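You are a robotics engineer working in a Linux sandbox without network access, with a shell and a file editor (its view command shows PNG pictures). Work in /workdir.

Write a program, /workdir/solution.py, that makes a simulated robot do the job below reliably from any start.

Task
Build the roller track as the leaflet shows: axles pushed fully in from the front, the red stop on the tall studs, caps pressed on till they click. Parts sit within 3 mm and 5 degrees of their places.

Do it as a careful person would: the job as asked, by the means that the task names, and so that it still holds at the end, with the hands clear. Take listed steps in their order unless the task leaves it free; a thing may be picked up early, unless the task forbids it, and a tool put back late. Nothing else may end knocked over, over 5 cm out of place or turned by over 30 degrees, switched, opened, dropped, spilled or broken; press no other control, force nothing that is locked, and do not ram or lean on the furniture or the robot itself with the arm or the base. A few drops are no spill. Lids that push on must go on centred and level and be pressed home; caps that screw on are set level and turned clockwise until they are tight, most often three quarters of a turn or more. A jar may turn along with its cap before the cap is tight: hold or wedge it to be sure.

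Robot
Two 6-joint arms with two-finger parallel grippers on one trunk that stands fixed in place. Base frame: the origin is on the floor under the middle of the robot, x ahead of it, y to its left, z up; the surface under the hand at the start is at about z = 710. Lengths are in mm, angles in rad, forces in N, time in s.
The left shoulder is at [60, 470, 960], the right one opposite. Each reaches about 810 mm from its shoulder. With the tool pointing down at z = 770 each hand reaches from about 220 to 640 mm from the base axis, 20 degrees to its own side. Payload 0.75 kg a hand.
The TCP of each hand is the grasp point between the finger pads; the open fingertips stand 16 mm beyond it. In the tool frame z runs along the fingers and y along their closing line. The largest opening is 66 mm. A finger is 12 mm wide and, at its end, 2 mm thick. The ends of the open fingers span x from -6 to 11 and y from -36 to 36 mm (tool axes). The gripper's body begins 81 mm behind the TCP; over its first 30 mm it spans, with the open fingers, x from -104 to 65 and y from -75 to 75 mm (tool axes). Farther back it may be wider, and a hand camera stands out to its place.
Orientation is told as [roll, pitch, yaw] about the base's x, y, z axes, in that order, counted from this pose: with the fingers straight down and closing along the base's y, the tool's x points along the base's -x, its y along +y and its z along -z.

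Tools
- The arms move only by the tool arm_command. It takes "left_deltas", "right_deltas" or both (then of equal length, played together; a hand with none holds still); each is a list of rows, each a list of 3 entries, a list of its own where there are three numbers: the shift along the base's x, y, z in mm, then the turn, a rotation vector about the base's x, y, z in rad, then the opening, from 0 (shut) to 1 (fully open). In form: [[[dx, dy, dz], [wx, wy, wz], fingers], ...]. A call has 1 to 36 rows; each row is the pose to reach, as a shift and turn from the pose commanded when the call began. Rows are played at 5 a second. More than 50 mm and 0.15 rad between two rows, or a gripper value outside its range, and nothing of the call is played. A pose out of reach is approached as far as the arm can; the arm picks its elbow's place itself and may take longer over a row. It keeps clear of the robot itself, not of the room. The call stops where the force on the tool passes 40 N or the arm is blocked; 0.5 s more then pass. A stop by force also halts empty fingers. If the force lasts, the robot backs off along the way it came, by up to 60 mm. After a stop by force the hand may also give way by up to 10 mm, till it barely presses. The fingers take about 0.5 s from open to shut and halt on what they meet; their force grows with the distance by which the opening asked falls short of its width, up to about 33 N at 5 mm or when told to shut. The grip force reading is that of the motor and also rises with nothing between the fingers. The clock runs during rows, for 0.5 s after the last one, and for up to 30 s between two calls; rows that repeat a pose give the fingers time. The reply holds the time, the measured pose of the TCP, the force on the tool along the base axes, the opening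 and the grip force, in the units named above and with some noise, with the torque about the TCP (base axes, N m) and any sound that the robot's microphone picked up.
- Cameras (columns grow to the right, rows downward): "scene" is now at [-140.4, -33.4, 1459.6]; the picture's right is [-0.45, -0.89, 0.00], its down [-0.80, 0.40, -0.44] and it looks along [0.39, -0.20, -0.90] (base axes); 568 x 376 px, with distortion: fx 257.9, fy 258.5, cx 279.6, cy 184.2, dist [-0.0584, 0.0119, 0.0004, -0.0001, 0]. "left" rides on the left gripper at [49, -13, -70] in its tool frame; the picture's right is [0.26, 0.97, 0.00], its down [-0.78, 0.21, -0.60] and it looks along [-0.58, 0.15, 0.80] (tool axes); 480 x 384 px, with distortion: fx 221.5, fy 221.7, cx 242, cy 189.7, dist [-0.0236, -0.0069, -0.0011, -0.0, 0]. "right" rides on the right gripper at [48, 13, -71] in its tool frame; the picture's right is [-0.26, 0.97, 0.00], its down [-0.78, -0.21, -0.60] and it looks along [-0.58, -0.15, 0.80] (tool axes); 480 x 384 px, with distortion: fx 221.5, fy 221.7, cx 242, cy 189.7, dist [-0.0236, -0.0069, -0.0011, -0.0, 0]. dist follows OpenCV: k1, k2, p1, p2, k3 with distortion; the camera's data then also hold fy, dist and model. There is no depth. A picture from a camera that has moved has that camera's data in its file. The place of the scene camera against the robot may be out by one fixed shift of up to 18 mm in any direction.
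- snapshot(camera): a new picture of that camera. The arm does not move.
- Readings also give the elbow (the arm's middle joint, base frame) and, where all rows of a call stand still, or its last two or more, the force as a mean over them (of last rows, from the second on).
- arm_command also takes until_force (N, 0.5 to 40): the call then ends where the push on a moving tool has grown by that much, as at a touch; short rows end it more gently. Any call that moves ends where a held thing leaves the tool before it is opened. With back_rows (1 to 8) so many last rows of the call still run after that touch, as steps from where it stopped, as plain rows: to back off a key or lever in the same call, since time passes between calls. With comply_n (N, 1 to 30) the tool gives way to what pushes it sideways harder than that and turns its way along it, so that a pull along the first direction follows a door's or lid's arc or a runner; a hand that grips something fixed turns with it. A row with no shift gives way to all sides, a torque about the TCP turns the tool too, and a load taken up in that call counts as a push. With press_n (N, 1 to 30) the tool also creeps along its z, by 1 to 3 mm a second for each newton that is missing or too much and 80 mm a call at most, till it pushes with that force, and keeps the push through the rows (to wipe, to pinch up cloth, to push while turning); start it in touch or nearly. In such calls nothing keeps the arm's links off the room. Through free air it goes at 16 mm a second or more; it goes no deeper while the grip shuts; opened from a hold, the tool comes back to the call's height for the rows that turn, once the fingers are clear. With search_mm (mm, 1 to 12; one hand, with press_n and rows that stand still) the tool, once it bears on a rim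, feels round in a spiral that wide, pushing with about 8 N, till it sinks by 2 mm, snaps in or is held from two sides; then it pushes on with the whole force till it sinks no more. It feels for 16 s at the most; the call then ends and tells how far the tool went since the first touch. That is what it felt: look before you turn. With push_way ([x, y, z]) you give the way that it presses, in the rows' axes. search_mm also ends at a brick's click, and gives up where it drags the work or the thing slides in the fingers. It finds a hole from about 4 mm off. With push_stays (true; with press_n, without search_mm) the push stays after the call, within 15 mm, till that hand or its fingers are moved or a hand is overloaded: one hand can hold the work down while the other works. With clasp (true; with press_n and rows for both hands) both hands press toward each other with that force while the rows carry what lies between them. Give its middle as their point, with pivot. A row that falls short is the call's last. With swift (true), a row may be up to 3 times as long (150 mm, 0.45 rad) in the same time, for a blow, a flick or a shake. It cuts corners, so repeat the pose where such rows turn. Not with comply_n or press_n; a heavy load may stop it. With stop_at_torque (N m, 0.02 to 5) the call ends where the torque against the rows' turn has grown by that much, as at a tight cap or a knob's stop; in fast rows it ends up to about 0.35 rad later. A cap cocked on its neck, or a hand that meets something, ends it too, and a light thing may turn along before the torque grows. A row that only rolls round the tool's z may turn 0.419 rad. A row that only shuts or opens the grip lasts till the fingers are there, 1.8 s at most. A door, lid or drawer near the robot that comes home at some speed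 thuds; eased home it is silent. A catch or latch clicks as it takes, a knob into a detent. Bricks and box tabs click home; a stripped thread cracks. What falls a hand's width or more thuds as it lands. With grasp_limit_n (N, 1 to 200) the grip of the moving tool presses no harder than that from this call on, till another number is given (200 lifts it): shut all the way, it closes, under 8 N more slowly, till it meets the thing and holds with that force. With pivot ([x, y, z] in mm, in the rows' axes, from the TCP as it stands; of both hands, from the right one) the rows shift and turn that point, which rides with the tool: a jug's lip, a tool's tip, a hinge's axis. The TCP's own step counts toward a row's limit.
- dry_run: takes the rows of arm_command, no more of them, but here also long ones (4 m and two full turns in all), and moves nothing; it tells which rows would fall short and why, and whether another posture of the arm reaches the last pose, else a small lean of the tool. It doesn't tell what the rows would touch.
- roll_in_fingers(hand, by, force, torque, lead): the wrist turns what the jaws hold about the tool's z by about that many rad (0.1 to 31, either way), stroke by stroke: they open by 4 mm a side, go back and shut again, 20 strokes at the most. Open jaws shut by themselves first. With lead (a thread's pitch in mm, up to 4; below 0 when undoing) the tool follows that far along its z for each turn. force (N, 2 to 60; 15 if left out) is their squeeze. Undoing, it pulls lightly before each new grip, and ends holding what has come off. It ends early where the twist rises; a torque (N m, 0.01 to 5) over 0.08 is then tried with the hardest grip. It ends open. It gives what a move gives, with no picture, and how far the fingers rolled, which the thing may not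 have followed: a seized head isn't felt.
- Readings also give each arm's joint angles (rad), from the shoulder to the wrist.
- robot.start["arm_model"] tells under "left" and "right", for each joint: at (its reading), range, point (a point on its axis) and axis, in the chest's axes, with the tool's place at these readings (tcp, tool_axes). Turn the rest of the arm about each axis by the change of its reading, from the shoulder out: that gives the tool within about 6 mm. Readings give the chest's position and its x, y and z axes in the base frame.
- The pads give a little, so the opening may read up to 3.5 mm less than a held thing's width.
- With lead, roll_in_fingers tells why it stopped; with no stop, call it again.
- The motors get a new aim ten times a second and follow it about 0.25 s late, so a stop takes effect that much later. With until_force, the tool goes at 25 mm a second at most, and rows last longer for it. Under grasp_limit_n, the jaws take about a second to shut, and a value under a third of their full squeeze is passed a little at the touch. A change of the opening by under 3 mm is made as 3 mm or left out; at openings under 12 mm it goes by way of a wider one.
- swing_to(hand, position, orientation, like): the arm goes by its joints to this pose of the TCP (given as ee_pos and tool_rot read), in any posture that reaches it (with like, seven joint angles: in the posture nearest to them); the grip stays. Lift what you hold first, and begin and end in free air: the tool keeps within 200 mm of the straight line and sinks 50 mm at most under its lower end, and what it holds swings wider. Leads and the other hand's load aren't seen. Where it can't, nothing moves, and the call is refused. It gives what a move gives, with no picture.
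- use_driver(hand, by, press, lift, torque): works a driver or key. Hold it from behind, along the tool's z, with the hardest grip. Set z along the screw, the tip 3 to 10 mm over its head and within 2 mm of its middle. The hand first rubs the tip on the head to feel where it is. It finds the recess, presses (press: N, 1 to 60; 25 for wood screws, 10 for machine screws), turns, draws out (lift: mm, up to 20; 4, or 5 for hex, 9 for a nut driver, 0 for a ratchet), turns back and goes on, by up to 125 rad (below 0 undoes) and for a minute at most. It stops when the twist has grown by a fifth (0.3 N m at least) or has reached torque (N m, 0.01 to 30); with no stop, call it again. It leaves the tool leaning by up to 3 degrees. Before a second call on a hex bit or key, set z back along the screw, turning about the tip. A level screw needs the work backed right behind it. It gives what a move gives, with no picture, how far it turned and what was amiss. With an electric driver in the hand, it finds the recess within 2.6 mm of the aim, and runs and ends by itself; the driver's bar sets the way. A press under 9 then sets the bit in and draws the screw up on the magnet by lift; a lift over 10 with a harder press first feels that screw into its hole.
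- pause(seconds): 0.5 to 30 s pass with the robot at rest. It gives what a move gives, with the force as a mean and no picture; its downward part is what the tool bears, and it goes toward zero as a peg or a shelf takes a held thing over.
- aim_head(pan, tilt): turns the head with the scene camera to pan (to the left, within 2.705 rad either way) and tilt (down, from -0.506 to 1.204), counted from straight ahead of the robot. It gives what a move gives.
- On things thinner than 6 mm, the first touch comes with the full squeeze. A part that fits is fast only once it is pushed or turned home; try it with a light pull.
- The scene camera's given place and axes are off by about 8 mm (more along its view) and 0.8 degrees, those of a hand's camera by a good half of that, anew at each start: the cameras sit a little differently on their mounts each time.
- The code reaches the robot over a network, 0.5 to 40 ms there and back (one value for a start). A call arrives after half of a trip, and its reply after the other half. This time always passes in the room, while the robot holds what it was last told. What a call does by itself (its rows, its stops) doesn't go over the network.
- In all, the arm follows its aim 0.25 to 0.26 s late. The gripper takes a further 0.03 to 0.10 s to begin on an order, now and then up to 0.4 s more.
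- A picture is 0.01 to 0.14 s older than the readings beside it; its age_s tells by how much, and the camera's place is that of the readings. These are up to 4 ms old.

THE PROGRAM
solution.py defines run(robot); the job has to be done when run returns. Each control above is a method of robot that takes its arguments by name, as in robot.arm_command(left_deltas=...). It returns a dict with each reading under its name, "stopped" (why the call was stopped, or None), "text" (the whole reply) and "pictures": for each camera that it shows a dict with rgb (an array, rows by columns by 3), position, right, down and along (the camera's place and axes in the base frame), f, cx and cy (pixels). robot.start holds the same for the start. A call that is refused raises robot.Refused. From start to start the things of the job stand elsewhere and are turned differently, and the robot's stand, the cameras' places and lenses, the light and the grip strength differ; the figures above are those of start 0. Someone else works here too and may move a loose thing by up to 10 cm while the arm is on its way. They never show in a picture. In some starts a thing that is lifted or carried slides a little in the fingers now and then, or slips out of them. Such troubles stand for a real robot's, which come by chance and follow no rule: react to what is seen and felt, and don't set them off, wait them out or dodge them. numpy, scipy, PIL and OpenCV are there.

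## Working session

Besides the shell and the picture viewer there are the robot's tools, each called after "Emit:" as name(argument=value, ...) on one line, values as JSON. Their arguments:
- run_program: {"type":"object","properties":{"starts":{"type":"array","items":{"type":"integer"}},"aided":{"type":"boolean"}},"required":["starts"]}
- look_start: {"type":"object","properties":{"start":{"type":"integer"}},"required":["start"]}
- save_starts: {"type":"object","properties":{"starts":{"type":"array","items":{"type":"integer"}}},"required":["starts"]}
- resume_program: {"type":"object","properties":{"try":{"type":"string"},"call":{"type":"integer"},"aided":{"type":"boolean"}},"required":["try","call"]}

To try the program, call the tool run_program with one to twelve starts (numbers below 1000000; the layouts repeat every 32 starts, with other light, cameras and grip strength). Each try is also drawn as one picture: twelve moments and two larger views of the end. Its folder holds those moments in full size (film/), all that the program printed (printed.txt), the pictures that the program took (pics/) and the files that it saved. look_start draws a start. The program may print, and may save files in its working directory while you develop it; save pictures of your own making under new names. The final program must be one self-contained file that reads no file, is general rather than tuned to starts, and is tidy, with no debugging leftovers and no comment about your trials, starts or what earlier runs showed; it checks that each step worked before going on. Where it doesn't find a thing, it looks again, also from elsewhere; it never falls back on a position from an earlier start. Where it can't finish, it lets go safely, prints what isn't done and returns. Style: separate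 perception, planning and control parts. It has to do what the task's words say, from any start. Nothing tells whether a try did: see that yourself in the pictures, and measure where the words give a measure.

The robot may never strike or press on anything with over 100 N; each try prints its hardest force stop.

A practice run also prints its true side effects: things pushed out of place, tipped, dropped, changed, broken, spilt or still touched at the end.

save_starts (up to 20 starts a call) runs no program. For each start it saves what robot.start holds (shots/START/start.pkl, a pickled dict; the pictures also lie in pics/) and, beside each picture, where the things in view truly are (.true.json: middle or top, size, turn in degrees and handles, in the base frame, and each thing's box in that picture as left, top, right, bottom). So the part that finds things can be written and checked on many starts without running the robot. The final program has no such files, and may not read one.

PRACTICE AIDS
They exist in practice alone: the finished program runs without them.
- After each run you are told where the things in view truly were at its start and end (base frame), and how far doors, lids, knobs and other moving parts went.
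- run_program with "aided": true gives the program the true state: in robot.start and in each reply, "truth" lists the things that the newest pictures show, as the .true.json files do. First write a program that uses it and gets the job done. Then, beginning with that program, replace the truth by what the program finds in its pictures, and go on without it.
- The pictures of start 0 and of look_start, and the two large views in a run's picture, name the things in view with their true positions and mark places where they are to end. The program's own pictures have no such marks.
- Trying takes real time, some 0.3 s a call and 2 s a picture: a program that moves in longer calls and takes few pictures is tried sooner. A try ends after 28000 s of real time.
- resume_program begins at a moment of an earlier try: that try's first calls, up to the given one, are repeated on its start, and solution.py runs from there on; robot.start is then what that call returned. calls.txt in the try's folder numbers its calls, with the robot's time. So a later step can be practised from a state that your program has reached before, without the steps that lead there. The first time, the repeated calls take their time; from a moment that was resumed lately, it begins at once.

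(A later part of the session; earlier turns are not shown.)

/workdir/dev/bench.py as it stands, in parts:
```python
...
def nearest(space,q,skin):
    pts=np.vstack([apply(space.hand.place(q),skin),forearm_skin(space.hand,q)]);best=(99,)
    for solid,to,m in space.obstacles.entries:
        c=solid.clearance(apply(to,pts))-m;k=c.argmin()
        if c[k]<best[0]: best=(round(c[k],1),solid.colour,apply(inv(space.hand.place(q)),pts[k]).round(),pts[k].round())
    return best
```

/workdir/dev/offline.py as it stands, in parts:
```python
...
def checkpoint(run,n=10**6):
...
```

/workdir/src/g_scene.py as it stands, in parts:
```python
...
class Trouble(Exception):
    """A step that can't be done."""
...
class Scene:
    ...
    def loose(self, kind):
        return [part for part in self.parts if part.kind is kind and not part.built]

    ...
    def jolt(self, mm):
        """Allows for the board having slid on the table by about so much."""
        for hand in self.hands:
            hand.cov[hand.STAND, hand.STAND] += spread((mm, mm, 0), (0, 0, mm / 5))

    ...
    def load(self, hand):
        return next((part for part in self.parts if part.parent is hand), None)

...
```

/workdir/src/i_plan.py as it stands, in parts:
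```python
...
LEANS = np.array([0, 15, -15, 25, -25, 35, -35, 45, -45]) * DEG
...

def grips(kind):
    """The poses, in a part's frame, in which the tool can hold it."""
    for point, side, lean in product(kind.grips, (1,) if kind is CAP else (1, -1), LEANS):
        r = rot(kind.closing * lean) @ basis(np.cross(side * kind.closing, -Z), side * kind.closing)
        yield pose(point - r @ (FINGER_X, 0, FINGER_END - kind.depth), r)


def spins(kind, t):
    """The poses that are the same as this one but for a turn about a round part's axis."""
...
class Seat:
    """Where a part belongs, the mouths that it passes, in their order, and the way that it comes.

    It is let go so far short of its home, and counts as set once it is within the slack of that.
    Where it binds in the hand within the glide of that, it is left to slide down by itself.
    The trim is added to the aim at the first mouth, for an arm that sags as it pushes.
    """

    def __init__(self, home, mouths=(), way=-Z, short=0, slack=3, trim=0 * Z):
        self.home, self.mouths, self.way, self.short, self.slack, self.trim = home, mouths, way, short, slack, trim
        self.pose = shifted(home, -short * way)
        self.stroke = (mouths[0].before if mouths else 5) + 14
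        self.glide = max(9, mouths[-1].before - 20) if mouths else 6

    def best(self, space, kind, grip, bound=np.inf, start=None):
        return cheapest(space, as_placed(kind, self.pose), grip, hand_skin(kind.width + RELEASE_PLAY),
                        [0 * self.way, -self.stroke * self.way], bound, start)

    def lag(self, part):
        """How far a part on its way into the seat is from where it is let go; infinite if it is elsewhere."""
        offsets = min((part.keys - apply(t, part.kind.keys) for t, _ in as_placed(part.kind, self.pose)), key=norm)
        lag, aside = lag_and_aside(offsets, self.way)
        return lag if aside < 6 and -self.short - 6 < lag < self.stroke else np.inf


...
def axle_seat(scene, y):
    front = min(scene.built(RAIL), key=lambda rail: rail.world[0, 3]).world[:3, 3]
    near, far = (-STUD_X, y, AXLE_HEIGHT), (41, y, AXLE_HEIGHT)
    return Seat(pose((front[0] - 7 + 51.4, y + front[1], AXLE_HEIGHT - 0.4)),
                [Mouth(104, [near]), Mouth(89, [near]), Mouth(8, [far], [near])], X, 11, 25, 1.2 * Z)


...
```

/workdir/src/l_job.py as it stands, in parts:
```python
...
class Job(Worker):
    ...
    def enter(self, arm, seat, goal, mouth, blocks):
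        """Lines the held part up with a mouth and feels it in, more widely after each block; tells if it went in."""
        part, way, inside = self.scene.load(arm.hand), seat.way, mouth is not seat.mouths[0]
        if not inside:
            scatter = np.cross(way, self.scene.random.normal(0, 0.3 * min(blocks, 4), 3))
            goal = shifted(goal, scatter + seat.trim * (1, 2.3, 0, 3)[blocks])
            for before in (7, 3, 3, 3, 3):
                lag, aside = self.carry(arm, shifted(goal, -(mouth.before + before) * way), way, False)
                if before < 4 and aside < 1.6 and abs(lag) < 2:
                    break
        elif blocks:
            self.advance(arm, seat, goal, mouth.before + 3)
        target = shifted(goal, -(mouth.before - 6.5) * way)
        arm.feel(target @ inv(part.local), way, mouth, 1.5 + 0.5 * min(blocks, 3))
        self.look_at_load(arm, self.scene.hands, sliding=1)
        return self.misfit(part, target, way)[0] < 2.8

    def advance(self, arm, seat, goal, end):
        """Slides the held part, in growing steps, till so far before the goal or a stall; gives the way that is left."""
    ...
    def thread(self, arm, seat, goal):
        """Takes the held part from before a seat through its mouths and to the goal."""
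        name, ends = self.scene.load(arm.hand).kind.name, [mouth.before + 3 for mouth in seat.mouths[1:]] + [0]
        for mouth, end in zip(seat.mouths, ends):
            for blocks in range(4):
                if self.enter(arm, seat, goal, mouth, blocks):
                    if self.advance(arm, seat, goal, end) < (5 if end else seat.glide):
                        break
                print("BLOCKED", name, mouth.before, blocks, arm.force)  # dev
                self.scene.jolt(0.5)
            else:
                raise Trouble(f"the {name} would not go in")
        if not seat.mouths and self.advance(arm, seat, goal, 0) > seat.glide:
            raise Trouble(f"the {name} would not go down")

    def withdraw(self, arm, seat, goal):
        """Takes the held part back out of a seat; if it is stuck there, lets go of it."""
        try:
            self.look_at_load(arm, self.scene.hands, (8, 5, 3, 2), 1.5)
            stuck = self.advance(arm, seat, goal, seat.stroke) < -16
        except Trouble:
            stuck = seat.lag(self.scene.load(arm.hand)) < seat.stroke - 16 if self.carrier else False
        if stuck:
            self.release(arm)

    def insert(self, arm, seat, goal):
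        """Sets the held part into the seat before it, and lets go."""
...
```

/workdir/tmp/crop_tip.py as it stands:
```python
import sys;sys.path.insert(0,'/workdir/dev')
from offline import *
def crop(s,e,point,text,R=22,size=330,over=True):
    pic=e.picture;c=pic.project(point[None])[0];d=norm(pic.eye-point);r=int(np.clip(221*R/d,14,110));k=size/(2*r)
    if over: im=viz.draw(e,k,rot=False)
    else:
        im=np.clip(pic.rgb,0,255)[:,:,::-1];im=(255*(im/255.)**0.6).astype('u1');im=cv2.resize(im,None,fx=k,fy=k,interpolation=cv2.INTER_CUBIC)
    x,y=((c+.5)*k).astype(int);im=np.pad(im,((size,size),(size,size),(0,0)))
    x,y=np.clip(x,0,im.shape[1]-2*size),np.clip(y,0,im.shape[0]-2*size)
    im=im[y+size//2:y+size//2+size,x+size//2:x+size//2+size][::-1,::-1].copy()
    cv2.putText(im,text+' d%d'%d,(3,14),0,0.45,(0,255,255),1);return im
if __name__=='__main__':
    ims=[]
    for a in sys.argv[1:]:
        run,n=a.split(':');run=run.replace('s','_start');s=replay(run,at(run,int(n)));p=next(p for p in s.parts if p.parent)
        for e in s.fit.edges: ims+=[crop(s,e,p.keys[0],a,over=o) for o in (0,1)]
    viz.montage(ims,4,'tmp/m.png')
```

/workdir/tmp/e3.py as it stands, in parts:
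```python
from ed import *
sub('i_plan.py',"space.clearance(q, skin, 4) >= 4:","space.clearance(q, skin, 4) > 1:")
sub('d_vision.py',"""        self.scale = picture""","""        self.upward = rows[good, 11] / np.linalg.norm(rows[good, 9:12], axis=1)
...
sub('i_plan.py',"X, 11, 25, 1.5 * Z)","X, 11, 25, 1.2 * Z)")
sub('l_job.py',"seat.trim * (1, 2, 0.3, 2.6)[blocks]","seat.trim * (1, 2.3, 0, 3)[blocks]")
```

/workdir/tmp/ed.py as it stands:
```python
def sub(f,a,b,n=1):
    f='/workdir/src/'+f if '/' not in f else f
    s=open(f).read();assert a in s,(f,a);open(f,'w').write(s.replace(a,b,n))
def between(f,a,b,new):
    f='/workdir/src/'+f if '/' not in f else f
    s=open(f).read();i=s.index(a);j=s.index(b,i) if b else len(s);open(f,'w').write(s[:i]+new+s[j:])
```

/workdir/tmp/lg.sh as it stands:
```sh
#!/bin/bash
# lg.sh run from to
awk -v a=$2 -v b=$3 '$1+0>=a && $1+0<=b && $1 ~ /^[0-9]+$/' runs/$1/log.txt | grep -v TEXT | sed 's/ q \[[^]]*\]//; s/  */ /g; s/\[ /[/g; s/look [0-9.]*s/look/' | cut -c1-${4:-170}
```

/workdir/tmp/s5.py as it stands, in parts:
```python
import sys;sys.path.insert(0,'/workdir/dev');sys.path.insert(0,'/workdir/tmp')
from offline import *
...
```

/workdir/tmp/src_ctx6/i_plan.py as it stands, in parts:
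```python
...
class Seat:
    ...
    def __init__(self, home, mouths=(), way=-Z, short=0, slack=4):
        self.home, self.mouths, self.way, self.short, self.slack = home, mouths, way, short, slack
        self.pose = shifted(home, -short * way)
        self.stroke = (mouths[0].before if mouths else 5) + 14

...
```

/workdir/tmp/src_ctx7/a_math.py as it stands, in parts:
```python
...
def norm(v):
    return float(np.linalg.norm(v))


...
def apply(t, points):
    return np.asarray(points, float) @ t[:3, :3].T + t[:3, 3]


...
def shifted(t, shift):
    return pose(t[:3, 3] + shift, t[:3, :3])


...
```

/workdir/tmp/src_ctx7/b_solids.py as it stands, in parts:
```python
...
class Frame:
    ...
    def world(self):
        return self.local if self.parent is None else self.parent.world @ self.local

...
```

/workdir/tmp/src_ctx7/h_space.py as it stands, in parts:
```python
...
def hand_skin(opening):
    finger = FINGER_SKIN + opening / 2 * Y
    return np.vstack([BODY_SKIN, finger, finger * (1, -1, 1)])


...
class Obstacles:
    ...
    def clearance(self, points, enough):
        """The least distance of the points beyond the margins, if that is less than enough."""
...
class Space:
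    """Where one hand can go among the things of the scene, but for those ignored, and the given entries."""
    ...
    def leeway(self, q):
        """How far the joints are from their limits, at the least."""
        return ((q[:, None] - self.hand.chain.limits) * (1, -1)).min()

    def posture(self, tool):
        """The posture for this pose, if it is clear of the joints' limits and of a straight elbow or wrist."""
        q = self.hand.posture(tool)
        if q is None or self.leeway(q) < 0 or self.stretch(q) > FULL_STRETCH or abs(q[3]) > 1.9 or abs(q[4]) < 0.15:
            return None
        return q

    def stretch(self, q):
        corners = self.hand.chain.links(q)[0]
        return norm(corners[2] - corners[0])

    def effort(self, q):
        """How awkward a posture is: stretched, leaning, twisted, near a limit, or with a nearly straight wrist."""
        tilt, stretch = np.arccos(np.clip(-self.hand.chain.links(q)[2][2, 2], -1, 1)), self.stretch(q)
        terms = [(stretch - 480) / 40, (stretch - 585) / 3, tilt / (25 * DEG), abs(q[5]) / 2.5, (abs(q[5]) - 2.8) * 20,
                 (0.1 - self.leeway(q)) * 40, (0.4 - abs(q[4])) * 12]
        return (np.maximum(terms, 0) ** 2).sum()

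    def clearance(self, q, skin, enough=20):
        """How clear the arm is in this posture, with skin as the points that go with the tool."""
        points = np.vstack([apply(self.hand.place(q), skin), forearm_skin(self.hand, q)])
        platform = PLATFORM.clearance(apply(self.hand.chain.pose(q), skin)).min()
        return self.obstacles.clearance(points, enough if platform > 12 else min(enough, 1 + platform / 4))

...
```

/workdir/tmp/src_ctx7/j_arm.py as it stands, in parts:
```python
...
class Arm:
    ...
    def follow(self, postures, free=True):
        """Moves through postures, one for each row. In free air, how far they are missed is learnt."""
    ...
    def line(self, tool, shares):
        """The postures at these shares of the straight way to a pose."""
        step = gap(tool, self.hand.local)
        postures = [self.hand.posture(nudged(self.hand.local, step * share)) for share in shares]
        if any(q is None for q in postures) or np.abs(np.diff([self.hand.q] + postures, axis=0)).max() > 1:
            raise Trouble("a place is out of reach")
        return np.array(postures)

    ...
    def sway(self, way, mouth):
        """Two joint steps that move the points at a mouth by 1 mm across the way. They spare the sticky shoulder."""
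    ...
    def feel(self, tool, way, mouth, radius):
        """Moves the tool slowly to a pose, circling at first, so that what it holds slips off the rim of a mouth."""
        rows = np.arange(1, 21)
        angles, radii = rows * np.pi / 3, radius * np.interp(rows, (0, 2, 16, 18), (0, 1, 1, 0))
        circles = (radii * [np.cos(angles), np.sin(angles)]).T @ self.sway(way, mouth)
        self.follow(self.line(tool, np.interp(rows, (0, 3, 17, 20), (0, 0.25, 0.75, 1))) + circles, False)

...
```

```bash
cd /workdir && for r in 028_start33 029_start35; do tmp/lg.sh $r 472 1000 130 | grep -E "step|exam|BLOCK|TROUBLE"; done
```

```text
 472 502.6 === step 11 axle [-63.]
 487 522.1 examined 53/0.91 [-0. 289.9 80.3] [-117.1 -3.3 -19.9]
 490 528.8 examined 54/0.87 [123. 118.3 245.1] [-117.1 -0.2 -19.6]
 543 576.0 === step 12 axle [-21.]
 559 602.5 examined 39/0.69 [118.8 115.1 88.4] [126.4 -0.4 6.6]
 562 605.6 examined 64/0.94 [97.2 96.6 199.5] [126.4 -0.5 7.1]
 624 673.2 === step 13 axle [21.]
 640 698.2 examined 60/0.92 [49. 119.9 70.4] [126.5 -1.6 8.3]
 643 703.6 examined 104/0.92 [-0.5 136.3 193.9] [126.6 -1.5 8. ]
 501 614.0 === step 10 axle [-105.]
 517 639.4 examined 30/0.60 [71.2 169.6 44.7] [-117.1 -1.3 10. ]
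 520 646.2 examined 51/1.00 [65.4 159.4 246.8] [-117.2 -0.8 10.3]
 579 696.9 === step 11 axle [-63.]
 596 726.2 examined 36/0.61 [57.4 134.8 35.8] [-117.1 -2.7 10.2]
 599 739.0 examined 67/0.96 [-1.6 169.6 247.2] [-117.4 -2.5 11.2]
 612 753.5 BLOCKED axle 104 0 [10.3 3.2 -1.7]
 621 760.5 BLOCKED axle 104 1 [10.4 2.2 -1.1]
 630 767.7 BLOCKED axle 104 2 [10.3 1.9 -1.5]
 639 774.7 BLOCKED axle 104 3 [10.1 3. -2.2]
 647 777.4 TROUBLE 0 the axle would not go in
 653 797.8 examined 35/0.60 [66. 168. 43.8] [-117.2 -3.4 4.1]
 656 805.2 examined 30/0.70 [-2.4 217.5 312.8] [-117.2 -2.8 4.3]
 669 820.5 BLOCKED axle 104 0 [10.5 3.1 -2.1]
 681 828.6 BLOCKED axle 104 1 [10.7 3.4 -2. ]
 690 835.8 BLOCKED axle 104 2 [11.1 2.7 -1.4]
 699 842.8 BLOCKED axle 104 3 [11.5 3.4 -1.6]
 707 845.5 TROUBLE 1 the axle would not go in
 713 865.5 examined 37/0.62 [54.3 132.2 34.2] [-116.1 -3.6 -3.3]
 726 880.8 BLOCKED axle 104 0 [8.5 3.5 -1.5]
 735 887.8 BLOCKED axle 104 1 [9.1 3.6 -1.3]
 744 894.9 BLOCKED axle 104 2 [9.1 2.7 -1.6]
 753 902.0 BLOCKED axle 104 3 [10.1 3.5 -2.7]
 761 904.9 TROUBLE 2 the axle would not go in
 767 925.3 examined 43/0.74 [55.1 129.6 37.7] [-115.6 -3. -5.7]
 780 940.9 BLOCKED axle 104 0 [10.3 3. -1.4]
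 835 981.3 === step 12 axle [-21.]
 852 1014.1 examined 37/0.70 [55.8 131.9 33.3] [-117. -1.4 11.5]
 855 1020.2 examined 69/0.97 [-0.5 170.5 246.9] [-117.2 -1.3 12.1]
 914 1074.8 === step 13 axle [21.]
 931 1108.5 examined 33/0.67 [53.9 133.2 32.2] [-120.5 -1.6 8.3]
 934 1116.0 examined 68/0.93 [-1.5 171.7 247. ] [-120.6 -1.3 8.8]
```

```bash
cd /workdir && tmp/lg.sh 029_start35 594 640 150 | grep -E "TRUTH|keys|BLOCK|exam" | cut -c1-130 | head -44;  PYTHONPATH=$PYTHONPATH:tmp python3 tmp/crop_tip.py 029s35:609 029s35:612 029s35:618 029s35:627 >/dev/null
```

```text
 596 726.2 TRUTH true-est [0.5 2.4 0.5] yaw -90.0 tilt 91 z [34.1 55.1] est yaw -0.5 pitch 1.3 z 44.6
 596 726.2 examined 36/0.61 [57.4 134.8 35.8] [-117.1 -2.7 10.2]
 599 739.0 TRUTH true-est [0.1 1.8 1. ] yaw -90.0 tilt 91 z [33. 54.] est yaw -0.4 pitch 1.1 z 43.0
 599 739.0 examined 67/0.96 [-1.6 169.6 247.2] [-117.4 -2.5 11.2]
 603 746.5 TRUTH true-est [0.2 2.7 -0. ] yaw -89.0 tilt 90 z [33.9 52.9] est yaw 0.1 pitch 0.1 z 42.9
 606 747.6 TRUTH true-est [0.4 2. -0.1] yaw -89.0 tilt 90 z [33.8 51.8] est yaw -0.2 pitch -0.0 z 42.9
 606 747.6 keys [-1. -0.5 -0.1 -1. -0.3 -0.1]
 609 748.6 TRUTH true-est [-0.6 1.7 0.2] yaw -89.0 tilt 90 z [33.8 52.8] est yaw 0.2 pitch -0.2 z 42.7
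 609 748.6 keys [-1. 0.3 -0.6 -1. 0.1 -0.3]
 612 753.5 TRUTH true-est [0. 1.6 0.6] yaw -89.0 tilt 90 z [31.9 50.9] est yaw 0.3 pitch -1.0 z 40.3
 612 753.5 keys [-5.2 0.6 -3.9 -5.2 0.2 -2.7]
 612 753.5 BLOCKED axle 104 0 [10.3 3.2 -1.7]
 615 754.7 TRUTH true-est [-0.2 1.4 0.8] yaw -89.0 tilt 91 z [34.9 54.9] est yaw 0.3 pitch -0.1 z 44.1
 615 754.7 keys [-0.4 0.9 -0.1 -0.4 0.6 -0.1]
 618 755.7 TRUTH true-est [-0.1 2.3 1. ] yaw -89.0 tilt 91 z [34.9 54.9] est yaw -0.0 pitch 0.1 z 43.9
 618 755.7 keys [-1.6 -0.3 -0.1 -1.6 -0.3 -0.2]
 621 760.5 TRUTH true-est [0.1 1.3 2.1] yaw -89.0 tilt 91 z [33. 54.] est yaw 0.2 pitch -0.9 z 41.8
 621 760.5 keys [-5.2 0.1 -3.3 -5.2 -0.1 -2.3]
 621 760.5 BLOCKED axle 104 1 [10.4 2.2 -1.1]
 624 761.8 TRUTH true-est [0.4 1.6 1.4] yaw -89.0 tilt 92 z [33. 56.] est yaw 0.0 pitch -0.0 z 42.6
 624 761.8 keys [-0. 1.1 0. -0. 1.1 0.1]
 627 762.8 TRUTH true-est [0.5 2.2 1.5] yaw -89.0 tilt 92 z [34. 57.] est yaw -0.1 pitch 0.0 z 43.5
 627 762.8 keys [-1.2 -0.5 1. -1.2 -0.4 1. ]
 630 767.7 TRUTH true-est [0. 1.4 3.4] yaw -89.0 tilt 92 z [31. 54.] est yaw 0.4 pitch -0.8 z 39.6
 630 767.7 keys [-5.2 1. -3.8 -5.2 0.5 -2.9]
 630 767.7 BLOCKED axle 104 2 [10.3 1.9 -1.5]
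 633 768.9 TRUTH true-est [0. 1.4 2.9] yaw -89.0 tilt 93 z [35. 61.] est yaw 0.5 pitch 0.1 z 45.2
 633 768.9 keys [1.3 1.7 -0.3 1.3 1.2 -0.3]
 636 769.9 TRUTH true-est [0.6 1.9 2.3] yaw -90.0 tilt 93 z [36. 61.] est yaw -0.1 pitch 0.0 z 45.7
 636 769.9 keys [-0.2 -0.3 0.3 -0.2 -0.2 0.3]
 639 774.7 TRUTH true-est [0. 2.4 3.5] yaw -89.0 tilt 93 z [34. 58.] est yaw 0.1 pitch -0.8 z 42.5
 639 774.7 keys [-5.2 -0.4 -3.9 -5.2 -0.5 -3. ]
 639 774.7 BLOCKED axle 104 3 [10.1 3. -2.2]
```

View /workdir/tmp/m.png

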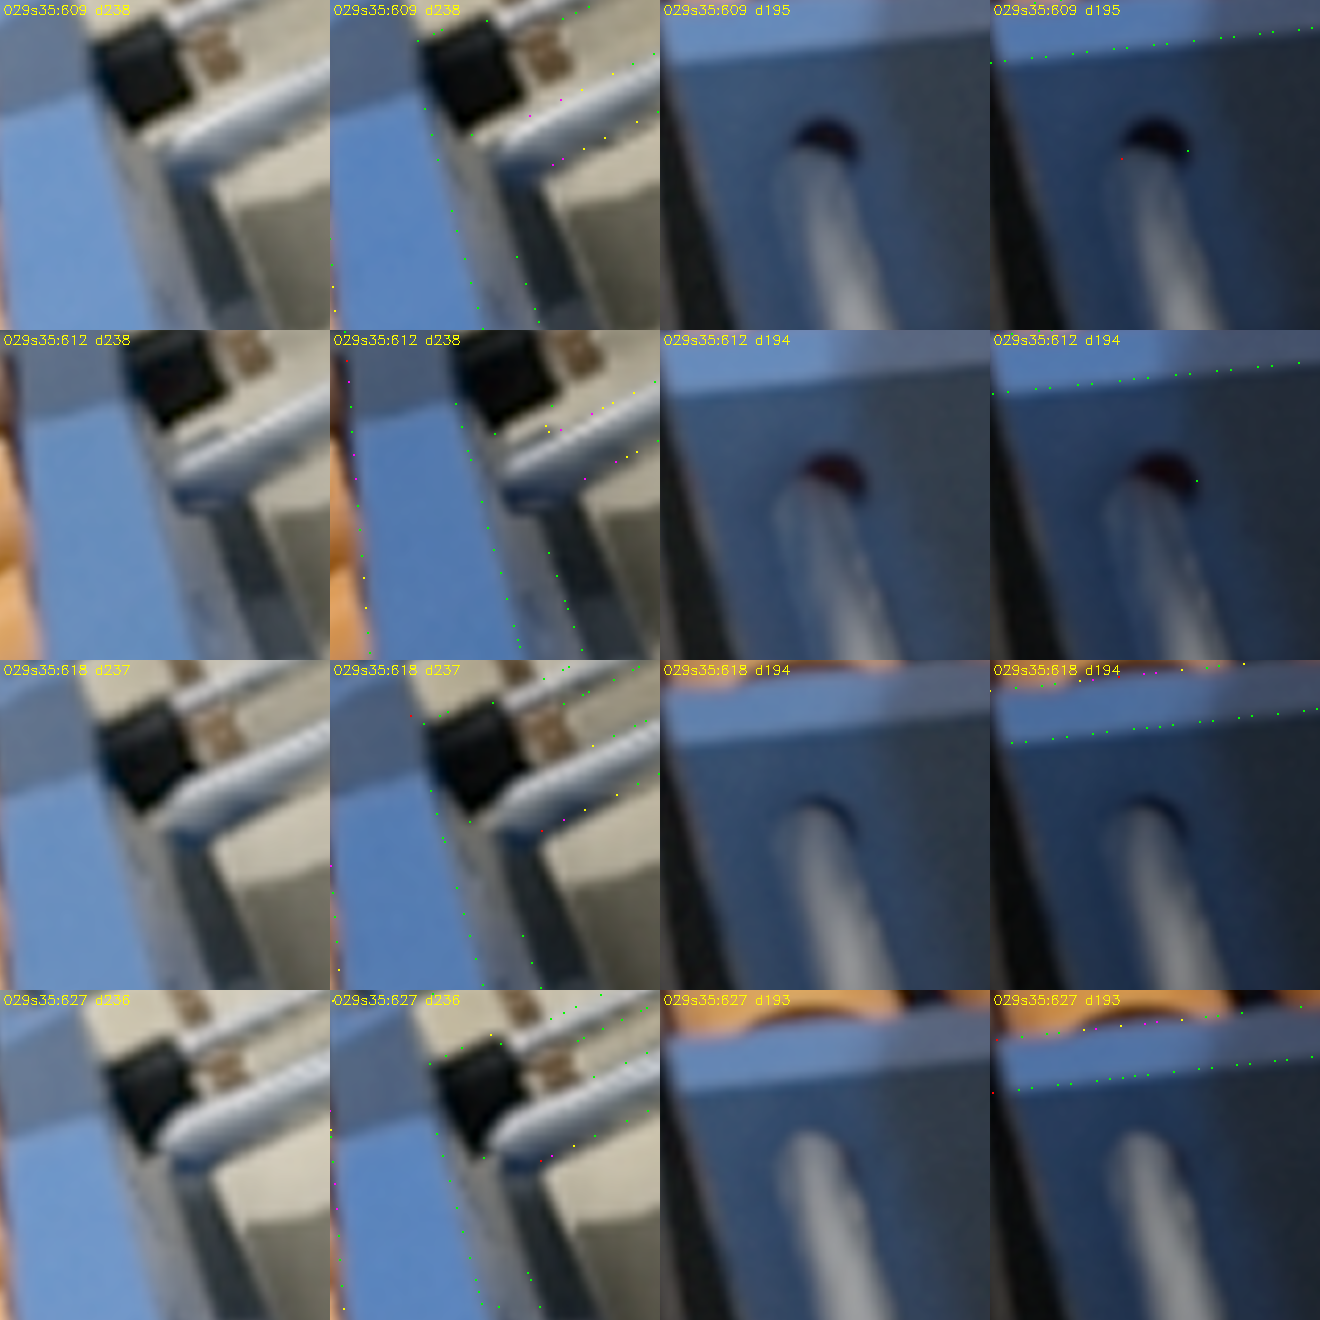

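```bash
cd /workdir && for r in 028_start33 029_start35; do tmp/lg.sh $r 472 1000 130 | grep -A3 "move r 20 miss" | grep -E "keys|move" | paste - - | awk '{$2="";print}' | sed 's/move r 20//; s/w [0-9.]*//' | cut -c1-130 | (head -9; echo; tail -7); done
```

```text
501   miss [0.6 -0.3 0.3 -0. 0. -0.3] F [-3.4, -4.0, 1.2]  503 543.9 keys [1. -1. -0.3 1. -0.7 -0.2]
507   miss [0.5 -0.4 -1.1 -0.4 0.1 -0.1] F [-3.6, -5.9, 1.4]  509 549.8 keys [0.5 0.3 -0.4 0.5 0.4 -0.4]
522   miss [-0.5 -0.2 -0.2 -0.1 0. 0.2] F [-6.0, -5.1, 2.1]  524 560.1 keys [-0.2 0.2 0.2 -0.2 -0.1 0.2]
578   miss [0.1 -0.1 -0.4 -0.1 -0.3 0.2] F [-2.9, -3.5, 1.4]  580 632.5 keys [-0.1 0.3 -0.2 -0.1 0. -0.4]
584   miss [-0.1 -1.2 -1.5 -0.1 -0.1 0.3] F [-3.6, -5.1, 0.2]  586 638.2 keys [-0.2 -0.6 -1.3 -0.2 -0.9 -1.3]
599   miss [-2.2 -0. -0.4 -0.2 -0. 0.5] F [-6.6, -3.4, 0.8]  601 648.7 keys [-2.1 0.8 -0.2 -2.1 0.3 -0.3]
656   miss [0.2 -0.3 -0.6 -0.1 -0.1 0.4] F [-3.2, -4.9, 0.7]  658 725.4 keys [-0.1 0.5 -0.1 -0.1 0. -0.2]
662   miss [1. 0.1 -0.3 -0.2 -0.1 0.4] F [-4.1, -5.4, 0.1]  664 731.2 keys [0.7 0.8 -0.3 0.7 0.3 -0.3]
677   miss [-0.9 0.6 -1. -0.2 0.3 0.3] F [-4.3, -6.3, 0.2]  679 741.6 keys [-0.3 1. -0.9 -0.3 0.7 -0.6]

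531   miss [-2.1 0.5 -0.2 -0.1 0.2 0.2] F [-4.0, -2.3, -0.2]  533 662.8 keys [-2.2 0.2 -0.7 -2.2 -0. -0.4]
540   miss [-1.9 1.3 -0.2 0.1 0.1 -0.1] F [-4.3, -3.0, -0.2]  542 669.7 keys [-1.6 0.8 -0.8 -1.6 1.1 -0.6]
555   miss [-1.4 1.6 0.2 -0.1 0.2 0. ] F [-6.0, -3.0, 1.5]  557 680.7 keys [-1.7 1.3 -0.6 -1.7 1.3 -0.3]
610   miss [-5.2 -0.7 -2.1 -0.4 1.1 0.4] F [-10.3, -3.3, 1.6]  612 753.5 keys [-5.2 0.6 -3.9 -5.2 0.2 -2.7]
619   miss [-4.8 0.3 -0.9 -0.2 0.8 0.3] F [-10.4, -2.2, 1.0]  621 760.5 keys [-5.2 0.1 -3.3 -5.2 -0.1 -2.3]
628   miss [-5.2 0.7 -1.6 -0.4 0.8 0.6] F [-10.3, -1.9, 1.4]  630 767.7 keys [-5.2 1. -3.8 -5.2 0.5 -2.9]
637   miss [-5.4 -1.2 -2.7 -0.6 1. 0.1] F [-10.1, -3.0, 2.1]  639 774.7 keys [-5.2 -0.4 -3.9 -5.2 -0.5 -3. ]
667   miss [-5.8 0.3 -2.7 -0.4 1. 0.4] F [-10.5, -3.2, 2.0]  669 820.5 keys [-5.7 0.3 -5. -5.7 0. -3.8]
679   miss [-5.9 -0.1 -2.1 -0.4 0.8 0.1] F [-10.7, -3.5, 1.9]  681 828.6 keys [-5.7 -0.3 -3.6 -5.7 -0.3 -2.8]
```

```bash
cd /workdir && cat > tmp/e4.py <<'EOF'
from ed import *
between('j_arm.py','        rows = np.arange(1, 21)','    def grip','''        rows = np.arange(1, 37)
        angles, radii = rows * np.pi / 3, radius * np.interp(rows, (0, 2, 30, 33), (0, 1, 1, 0))
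        circles = (radii * [np.cos(angles), np.sin(angles)]).T @ self.sway(way, mouth)
        self.follow(self.line(tool, np.interp(rows, (0, 2, 30, 36), (0, 0.15, 0.62, 1))) + circles, False)

''')
sub('i_plan.py',"X, 11, 25, 1.2 * Z)","X, 11, 25)")
sub('i_plan.py',"    The trim is added to the aim at the first mouth, for an arm that sags as it pushes.\n","")
sub('i_plan.py',"short=0, slack=3, trim=0 * Z):","short=0, slack=3):")
sub('i_plan.py',"self.short, self.slack, self.trim = home, mouths, way, short, slack, trim","self.short, self.slack = home, mouths, way, short, slack")
sub('i_plan.py',"AXLE_HEIGHT - 0.4)","AXLE_HEIGHT)")
between('l_job.py','            scatter = np.cross','            for before in (7','''            goal = shifted(goal, np.cross(way, self.scene.random.normal(0, 0.4 * min(blocks, 3), 3)))
''')
sub('l_job.py',"mouth, 1.5 + 0.5 * min(blocks, 3))","mouth, 1.7 + 0.5 * min(blocks, 3))")
between('l_job.py','        name, ends = ','    def withdraw','''        part, ends = self.scene.load(arm.hand), [mouth.before + 3 for mouth in seat.mouths[1:]] + [0]
        for mouth, end in zip(seat.mouths, ends):
            for blocks in range(2 if part.firm and mouth is seat.mouths[0] else 4):
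                if self.enter(arm, seat, goal, mouth, blocks + self.scene.setbacks // 2):
                    if self.advance(arm, seat, goal, end) < (5 if end else seat.glide):
                        break
                print("BLOCKED", part.kind.name, mouth.before, blocks, arm.force)  # dev
                self.scene.jolt(0.5)
            else:
                raise Trouble(f"the {part.kind.name} would not go in")
        if not seat.mouths and self.advance(arm, seat, goal, 0) > seat.glide:
            raise Trouble(f"the {part.kind.name} would not go down")

''')
sub('l_job.py','''        elif blocks:
            self.advance(arm, seat, goal, mouth.before + 3)''','''        else:
            self.advance(arm, seat, goal, mouth.before + 3)''')
EOF
PYTHONPATH=$PYTHONPATH:tmp python3 tmp/e4.py; grep -n "def advance" -A14 src/l_job.py | head -3; sed -i 's/last=13/last=15/' solution.py
```

```text
71:    def advance(self, arm, seat, goal, end):
72-        """Slides the held part, in growing steps, till so far before the goal or a stall; gives the way that is left."""
73-        part, way = self.scene.load(arm.hand), seat.way
```

```bash
cd /workdir && cat > tmp/c1.py <<'EOF'
import sys;sys.path.insert(0,'/workdir/dev')
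from bench import *
import i_plan
for a in sys.argv[1:]:
    run,n=a.split(':');job=checkpoint(run.replace('s','_start'),int(n));s=job.scene
    for cap in sorted(s.loose(CAP),key=lambda p:p.world[1,3])[:1]:
        print(a,'cap',cap.world[:3,3],'base',apply(inv(s.hands[0].stand),cap.world[:3,3]))
        for h in s.hands:
            sp=Space(s,h,(),[cap]);rows=[];skin=np.vstack([hand_skin(30),hand_skin(18)])
            sh=apply(h.stand,h.chain.shoulder);print(' ',h.side,'dist %.0f'%norm((cap.world[:3,3]-sh)[:2]),'zeros',h.errors[6:12]*1e3)
            for g,lean in zip(grips(CAP),LEANS):
                for k,t in enumerate(spins(CAP,cap.world)):
                    q=h.posture(t@g)
                    if q is not None and sp.leeway(q)>-0.03 and sp.stretch(q)<606: rows.append((round(lean/DEG),k*20,round(sp.leeway(q),3),round(sp.stretch(q)),round(sp.effort(q),1),round(sp.clearance(q,skin,6),1),q))
            for r in sorted(rows,key=lambda r:r[4]+(4-min(r[5],4))**2/2+25*max(1-r[5],0))[:4]: print('    ',*r[:6],nearest(sp,r[6],skin)[1:3])
EOF
grep -m1 checkpoint runs/024_start35/log.txt runs/024_start73/log.txt runs/024_start85/log.txt; python3 tmp/c1.py 024s35:30 024s73:30 024s85:30; tmp/lg.sh 024_start85 900 2000 150 | grep -E "step|TROUBLE|fetch|target|seek|relocate|forward" | tail -22
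```

```text
runs/024_start35/log.txt:  24   49.5 == checkpoint survey; resume call 24 cpu 18
runs/024_start73/log.txt:  20   40.0 == checkpoint survey; resume call 20 cpu 17
runs/024_start85/log.txt:  20   41.5 == checkpoint survey; resume call 20 cpu 17
024s35:30 cap [ 79.9 176.6   8.4] base [592.4 -40.3 729.8]
  left dist 737 zeros [ -4.8   0.6  -0.1  52.    2.8 -19.6]
  right dist 701 zeros [ -9.1  -0.9  -5.   50.8  -7.9 -48.7]
     35 320 0.005 579 49.0 2.5 ('board', array([-1., 15., 16.]))
     -35 140 0.019 584 19.3 -0.6 ('black', array([ 70., -28., -68.]))
     -35 120 -0.015 589 32.7 -0.9 ('steel', array([ 18., -16., -41.]))
     -45 120 0.073 565 9.2 -1.8 ('steel', array([ 21., -19., -32.]))
024s73:30 cap [ 78.7 176.    8.2] base [606.1  23.3 730.5]
  left dist 706 zeros [ -0.7  -1.   -5.4 -10.7 -22.7  -7.1]
     35 160 -0.007 587 37.8 2.3 ('board', array([-1., 15., 16.]))
     -45 340 0.067 566 10.1 -5.0 ('orange', array([ 70.,  15., -68.]))
     45 180 0.055 567 11.8 -7.7 ('orange', array([-101.,  -14.,  -96.]))
     45 140 -0.008 580 28.6 -9.6 ('orange', array([-108.,   30., -113.]))
  right dist 728 zeros [  7.1  -1.3   2.7 -29.2  -7.  -42.7]
024s85:30 cap [ 79.1 176.    9. ] base [599.   19.1 730.4]
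  left dist 703 zeros [ -1.8   3.9  -6.3   2.7   4.8 -11.2]
     -35 40 0.014 585 20.8 0.8 ('orange', array([ 70.,  28., -62.]))
     35 200 -0.01 588 30.7 2.7 ('orange', array([-108.,  -14.,  -96.]))
     35 240 -0.024 590 37.8 -1.3 ('yellow', array([ -8., -23.,  -3.]))
     45 240 0.053 568 12.4 -3.4 ('orange', array([-101.,  -38.,  -96.]))
  right dist 733 zeros [ -5.3   2.9  -6.4  56.4 -11.5   8.4]
1038 1152.2 target cap 33/1.00 [0.1 -0. -0.1]
1061 1177.1 fetch 1.7 right [-135. 119.2 7.8] None
1064 1186.2 target cap 31/1.00 [-0.1 0.1 -0.1]
1066 1187.4 target cap 30/0.97 [0. 0.2 -0.3]
1104 1226.7 === step 19 cap [48. 143.1]
1104 1226.7 fetch 14.4 left [80.4 272.2 7.9] None
1106 1233.5 target cap 28/1.00 [1. 0.1 -0.1]
1108 1234.6 target cap 29/1.00 [1.3 0.1 -0.1]
1152 1272.2 relocate cap 72 0.38 -> 69 0.96 score 1.94 [0.1 -0. -3.7] [1. 0.4 -1.4]
1166 1298.4 === step 20 cap [-48. 143.1]
1166 1298.4 fetch 10.2 left [65.8 209.4 8. ] None
1168 1302.9 target cap 29/0.00 [0. 0. 0.]
1168 1302.9 relocate cap 29 0.0 -> 29 0.0 score -0.5 [0. 0. 0.] [0. 0. 0.]
1168 1302.9 TROUBLE 0 the cap is no longer where it was
1173 1310.1 seek cap [91.8 167.2 11.9] 1.26
1173 1310.1 TROUBLE 1 no cap can be brought to its place
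1173 1310.1 TROUBLE 2 no cap can be brought to its place
1173 1310.1 TROUBLE 3 no cap can be brought to its place
1173 1310.1 TROUBLE 4 no cap can be brought to its place
1173 1310.1 TROUBLE 5 no cap can be brought to its place
1173 1310.1 TROUBLE 6 no cap can be brought to its place
1173 1310.1 TROUBLE 7 no cap can be brought to its place
```

```bash
cd /workdir && tmp/lg.sh 024_start85 0 2000 120 | grep -E "cap" | grep -vE "look|checkpoint|no cap can|placed" | head -40; grep -h "TROUBLE.*\(no longer\|has moved\)" runs/02[0-4]*/log.txt | wc -l; grep "TROUBLE.*\(no longer\|has moved\)" runs/02[0-4]*/log.txt | sed 's/runs.//; s/.log.txt//' | cut -c1-90
```

```text
 7 12.1 seek cap [78.1 321.2 9.3] 1.17
 7 12.1 seek cap [78.8 272.6 9. ] 1.13
 7 12.1 seek cap [64.4 211. 8.6] 0.83
 7 12.1 seek cap [74.2 272.1 9.3] 0.31
 7 12.1 cap [78.8 320.7 9.3] 21 1.0
 7 12.1 cap [78. 272.8 9. ] 7 1.0
 7 12.1 cap [65.6 209.1 8.6] 12 1.0
 7 12.1 cap [79.7 272.8 9.3] 13 1.0
 9 17.6 seek cap [79.5 176.5 9. ] 1.04
 9 17.6 cap [79.2 176.9 9. ] 15 1.0
 22 53.9 target cap 37/0.97 [0.9 0.5 -0.5]
 24 55.0 target cap 33/0.91 [1.2 0.2 -0.9]
 987 1080.3 === step 17 cap [48. -143.1]
 990 1091.1 target cap 27/0.67 [0.2 0.3 -0.1]
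 992 1092.2 target cap 30/0.63 [0.7 0.4 -0.2]
1034 1133.7 === step 18 cap [-48. -143.1]
1036 1151.1 target cap 31/1.00 [-0.2 0.1 -0.1]
1038 1152.2 target cap 33/1.00 [0.1 -0. -0.1]
1064 1186.2 target cap 31/1.00 [-0.1 0.1 -0.1]
1066 1187.4 target cap 30/0.97 [0. 0.2 -0.3]
1104 1226.7 === step 19 cap [48. 143.1]
1106 1233.5 target cap 28/1.00 [1. 0.1 -0.1]
1108 1234.6 target cap 29/1.00 [1.3 0.1 -0.1]
1132 1258.4 BLOCKED cap 6.2 0 [5.9 -3.3 -4.4]
1152 1272.2 relocate cap 72 0.38 -> 69 0.96 score 1.94 [0.1 -0. -3.7] [1. 0.4 -1.4]
1166 1298.4 === step 20 cap [-48. 143.1]
1168 1302.9 target cap 29/0.00 [0. 0. 0.]
1168 1302.9 relocate cap 29 0.0 -> 29 0.0 score -0.5 [0. 0. 0.] [0. 0. 0.]
1168 1302.9 TROUBLE 0 the cap is no longer where it was
1173 1310.1 seek cap [91.8 167.2 11.9] 1.26
1173 1310.1 cap [93.6 165.1 9.8] 20 1.0
11
020_start14:  40   65.2 TROUBLE 1 the rail is no longer where it was
020_start14:  84  136.4 TROUBLE 3 the rail is no longer where it was
021_start53: 215  218.7 TROUBLE the cap is no longer where it was
023_start41:  24   41.7 TROUBLE 0 the rail has moved
023_start41:  27   50.8 TROUBLE 1 the rail has moved
023_start42: 832  890.4 TROUBLE 0 the stop has moved
023_start51:  24   44.6 TROUBLE 0 the rail has moved
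023_start51:  79  100.8 TROUBLE 2 the rail has moved
024_start33:1285 1343.1 TROUBLE 0 the cap is no longer where it was
024_start38: 935 1036.0 TROUBLE 0 the cap is no longer where it was
024_start85:1168 1302.9 TROUBLE 0 the cap is no longer where it was
```

```bash
cd /workdir && ls runs/024_start85/fit | awk -F. '$1+0>=1100' | tr '\n' ' '; python3 - <<'EOF'
import cv2,numpy as np
ims=[cv2.imread('/workdir/runs/024_start85/fit/%04d.jpg'%n) for n in (1106,1168,1173)]
ims=[cv2.resize(i,None,fx=0.7,fy=0.7,interpolation=cv2.INTER_AREA) for i in ims]
cv2.imwrite('/workdir/tmp/m.png',np.hstack(ims))
EOF
```

```text
1106.jpg 1108.jpg 1110.jpg 1112.jpg 1115.jpg 1120.jpg 1123.jpg 1126.jpg 1129.jpg 1132.jpg 1135.jpg 1138.jpg 1141.jpg 1144.jpg 1147.jpg 1152.jpg 1155.jpg 1159.jpg 1162.jpg 1168.jpg 1173.jpg 
```

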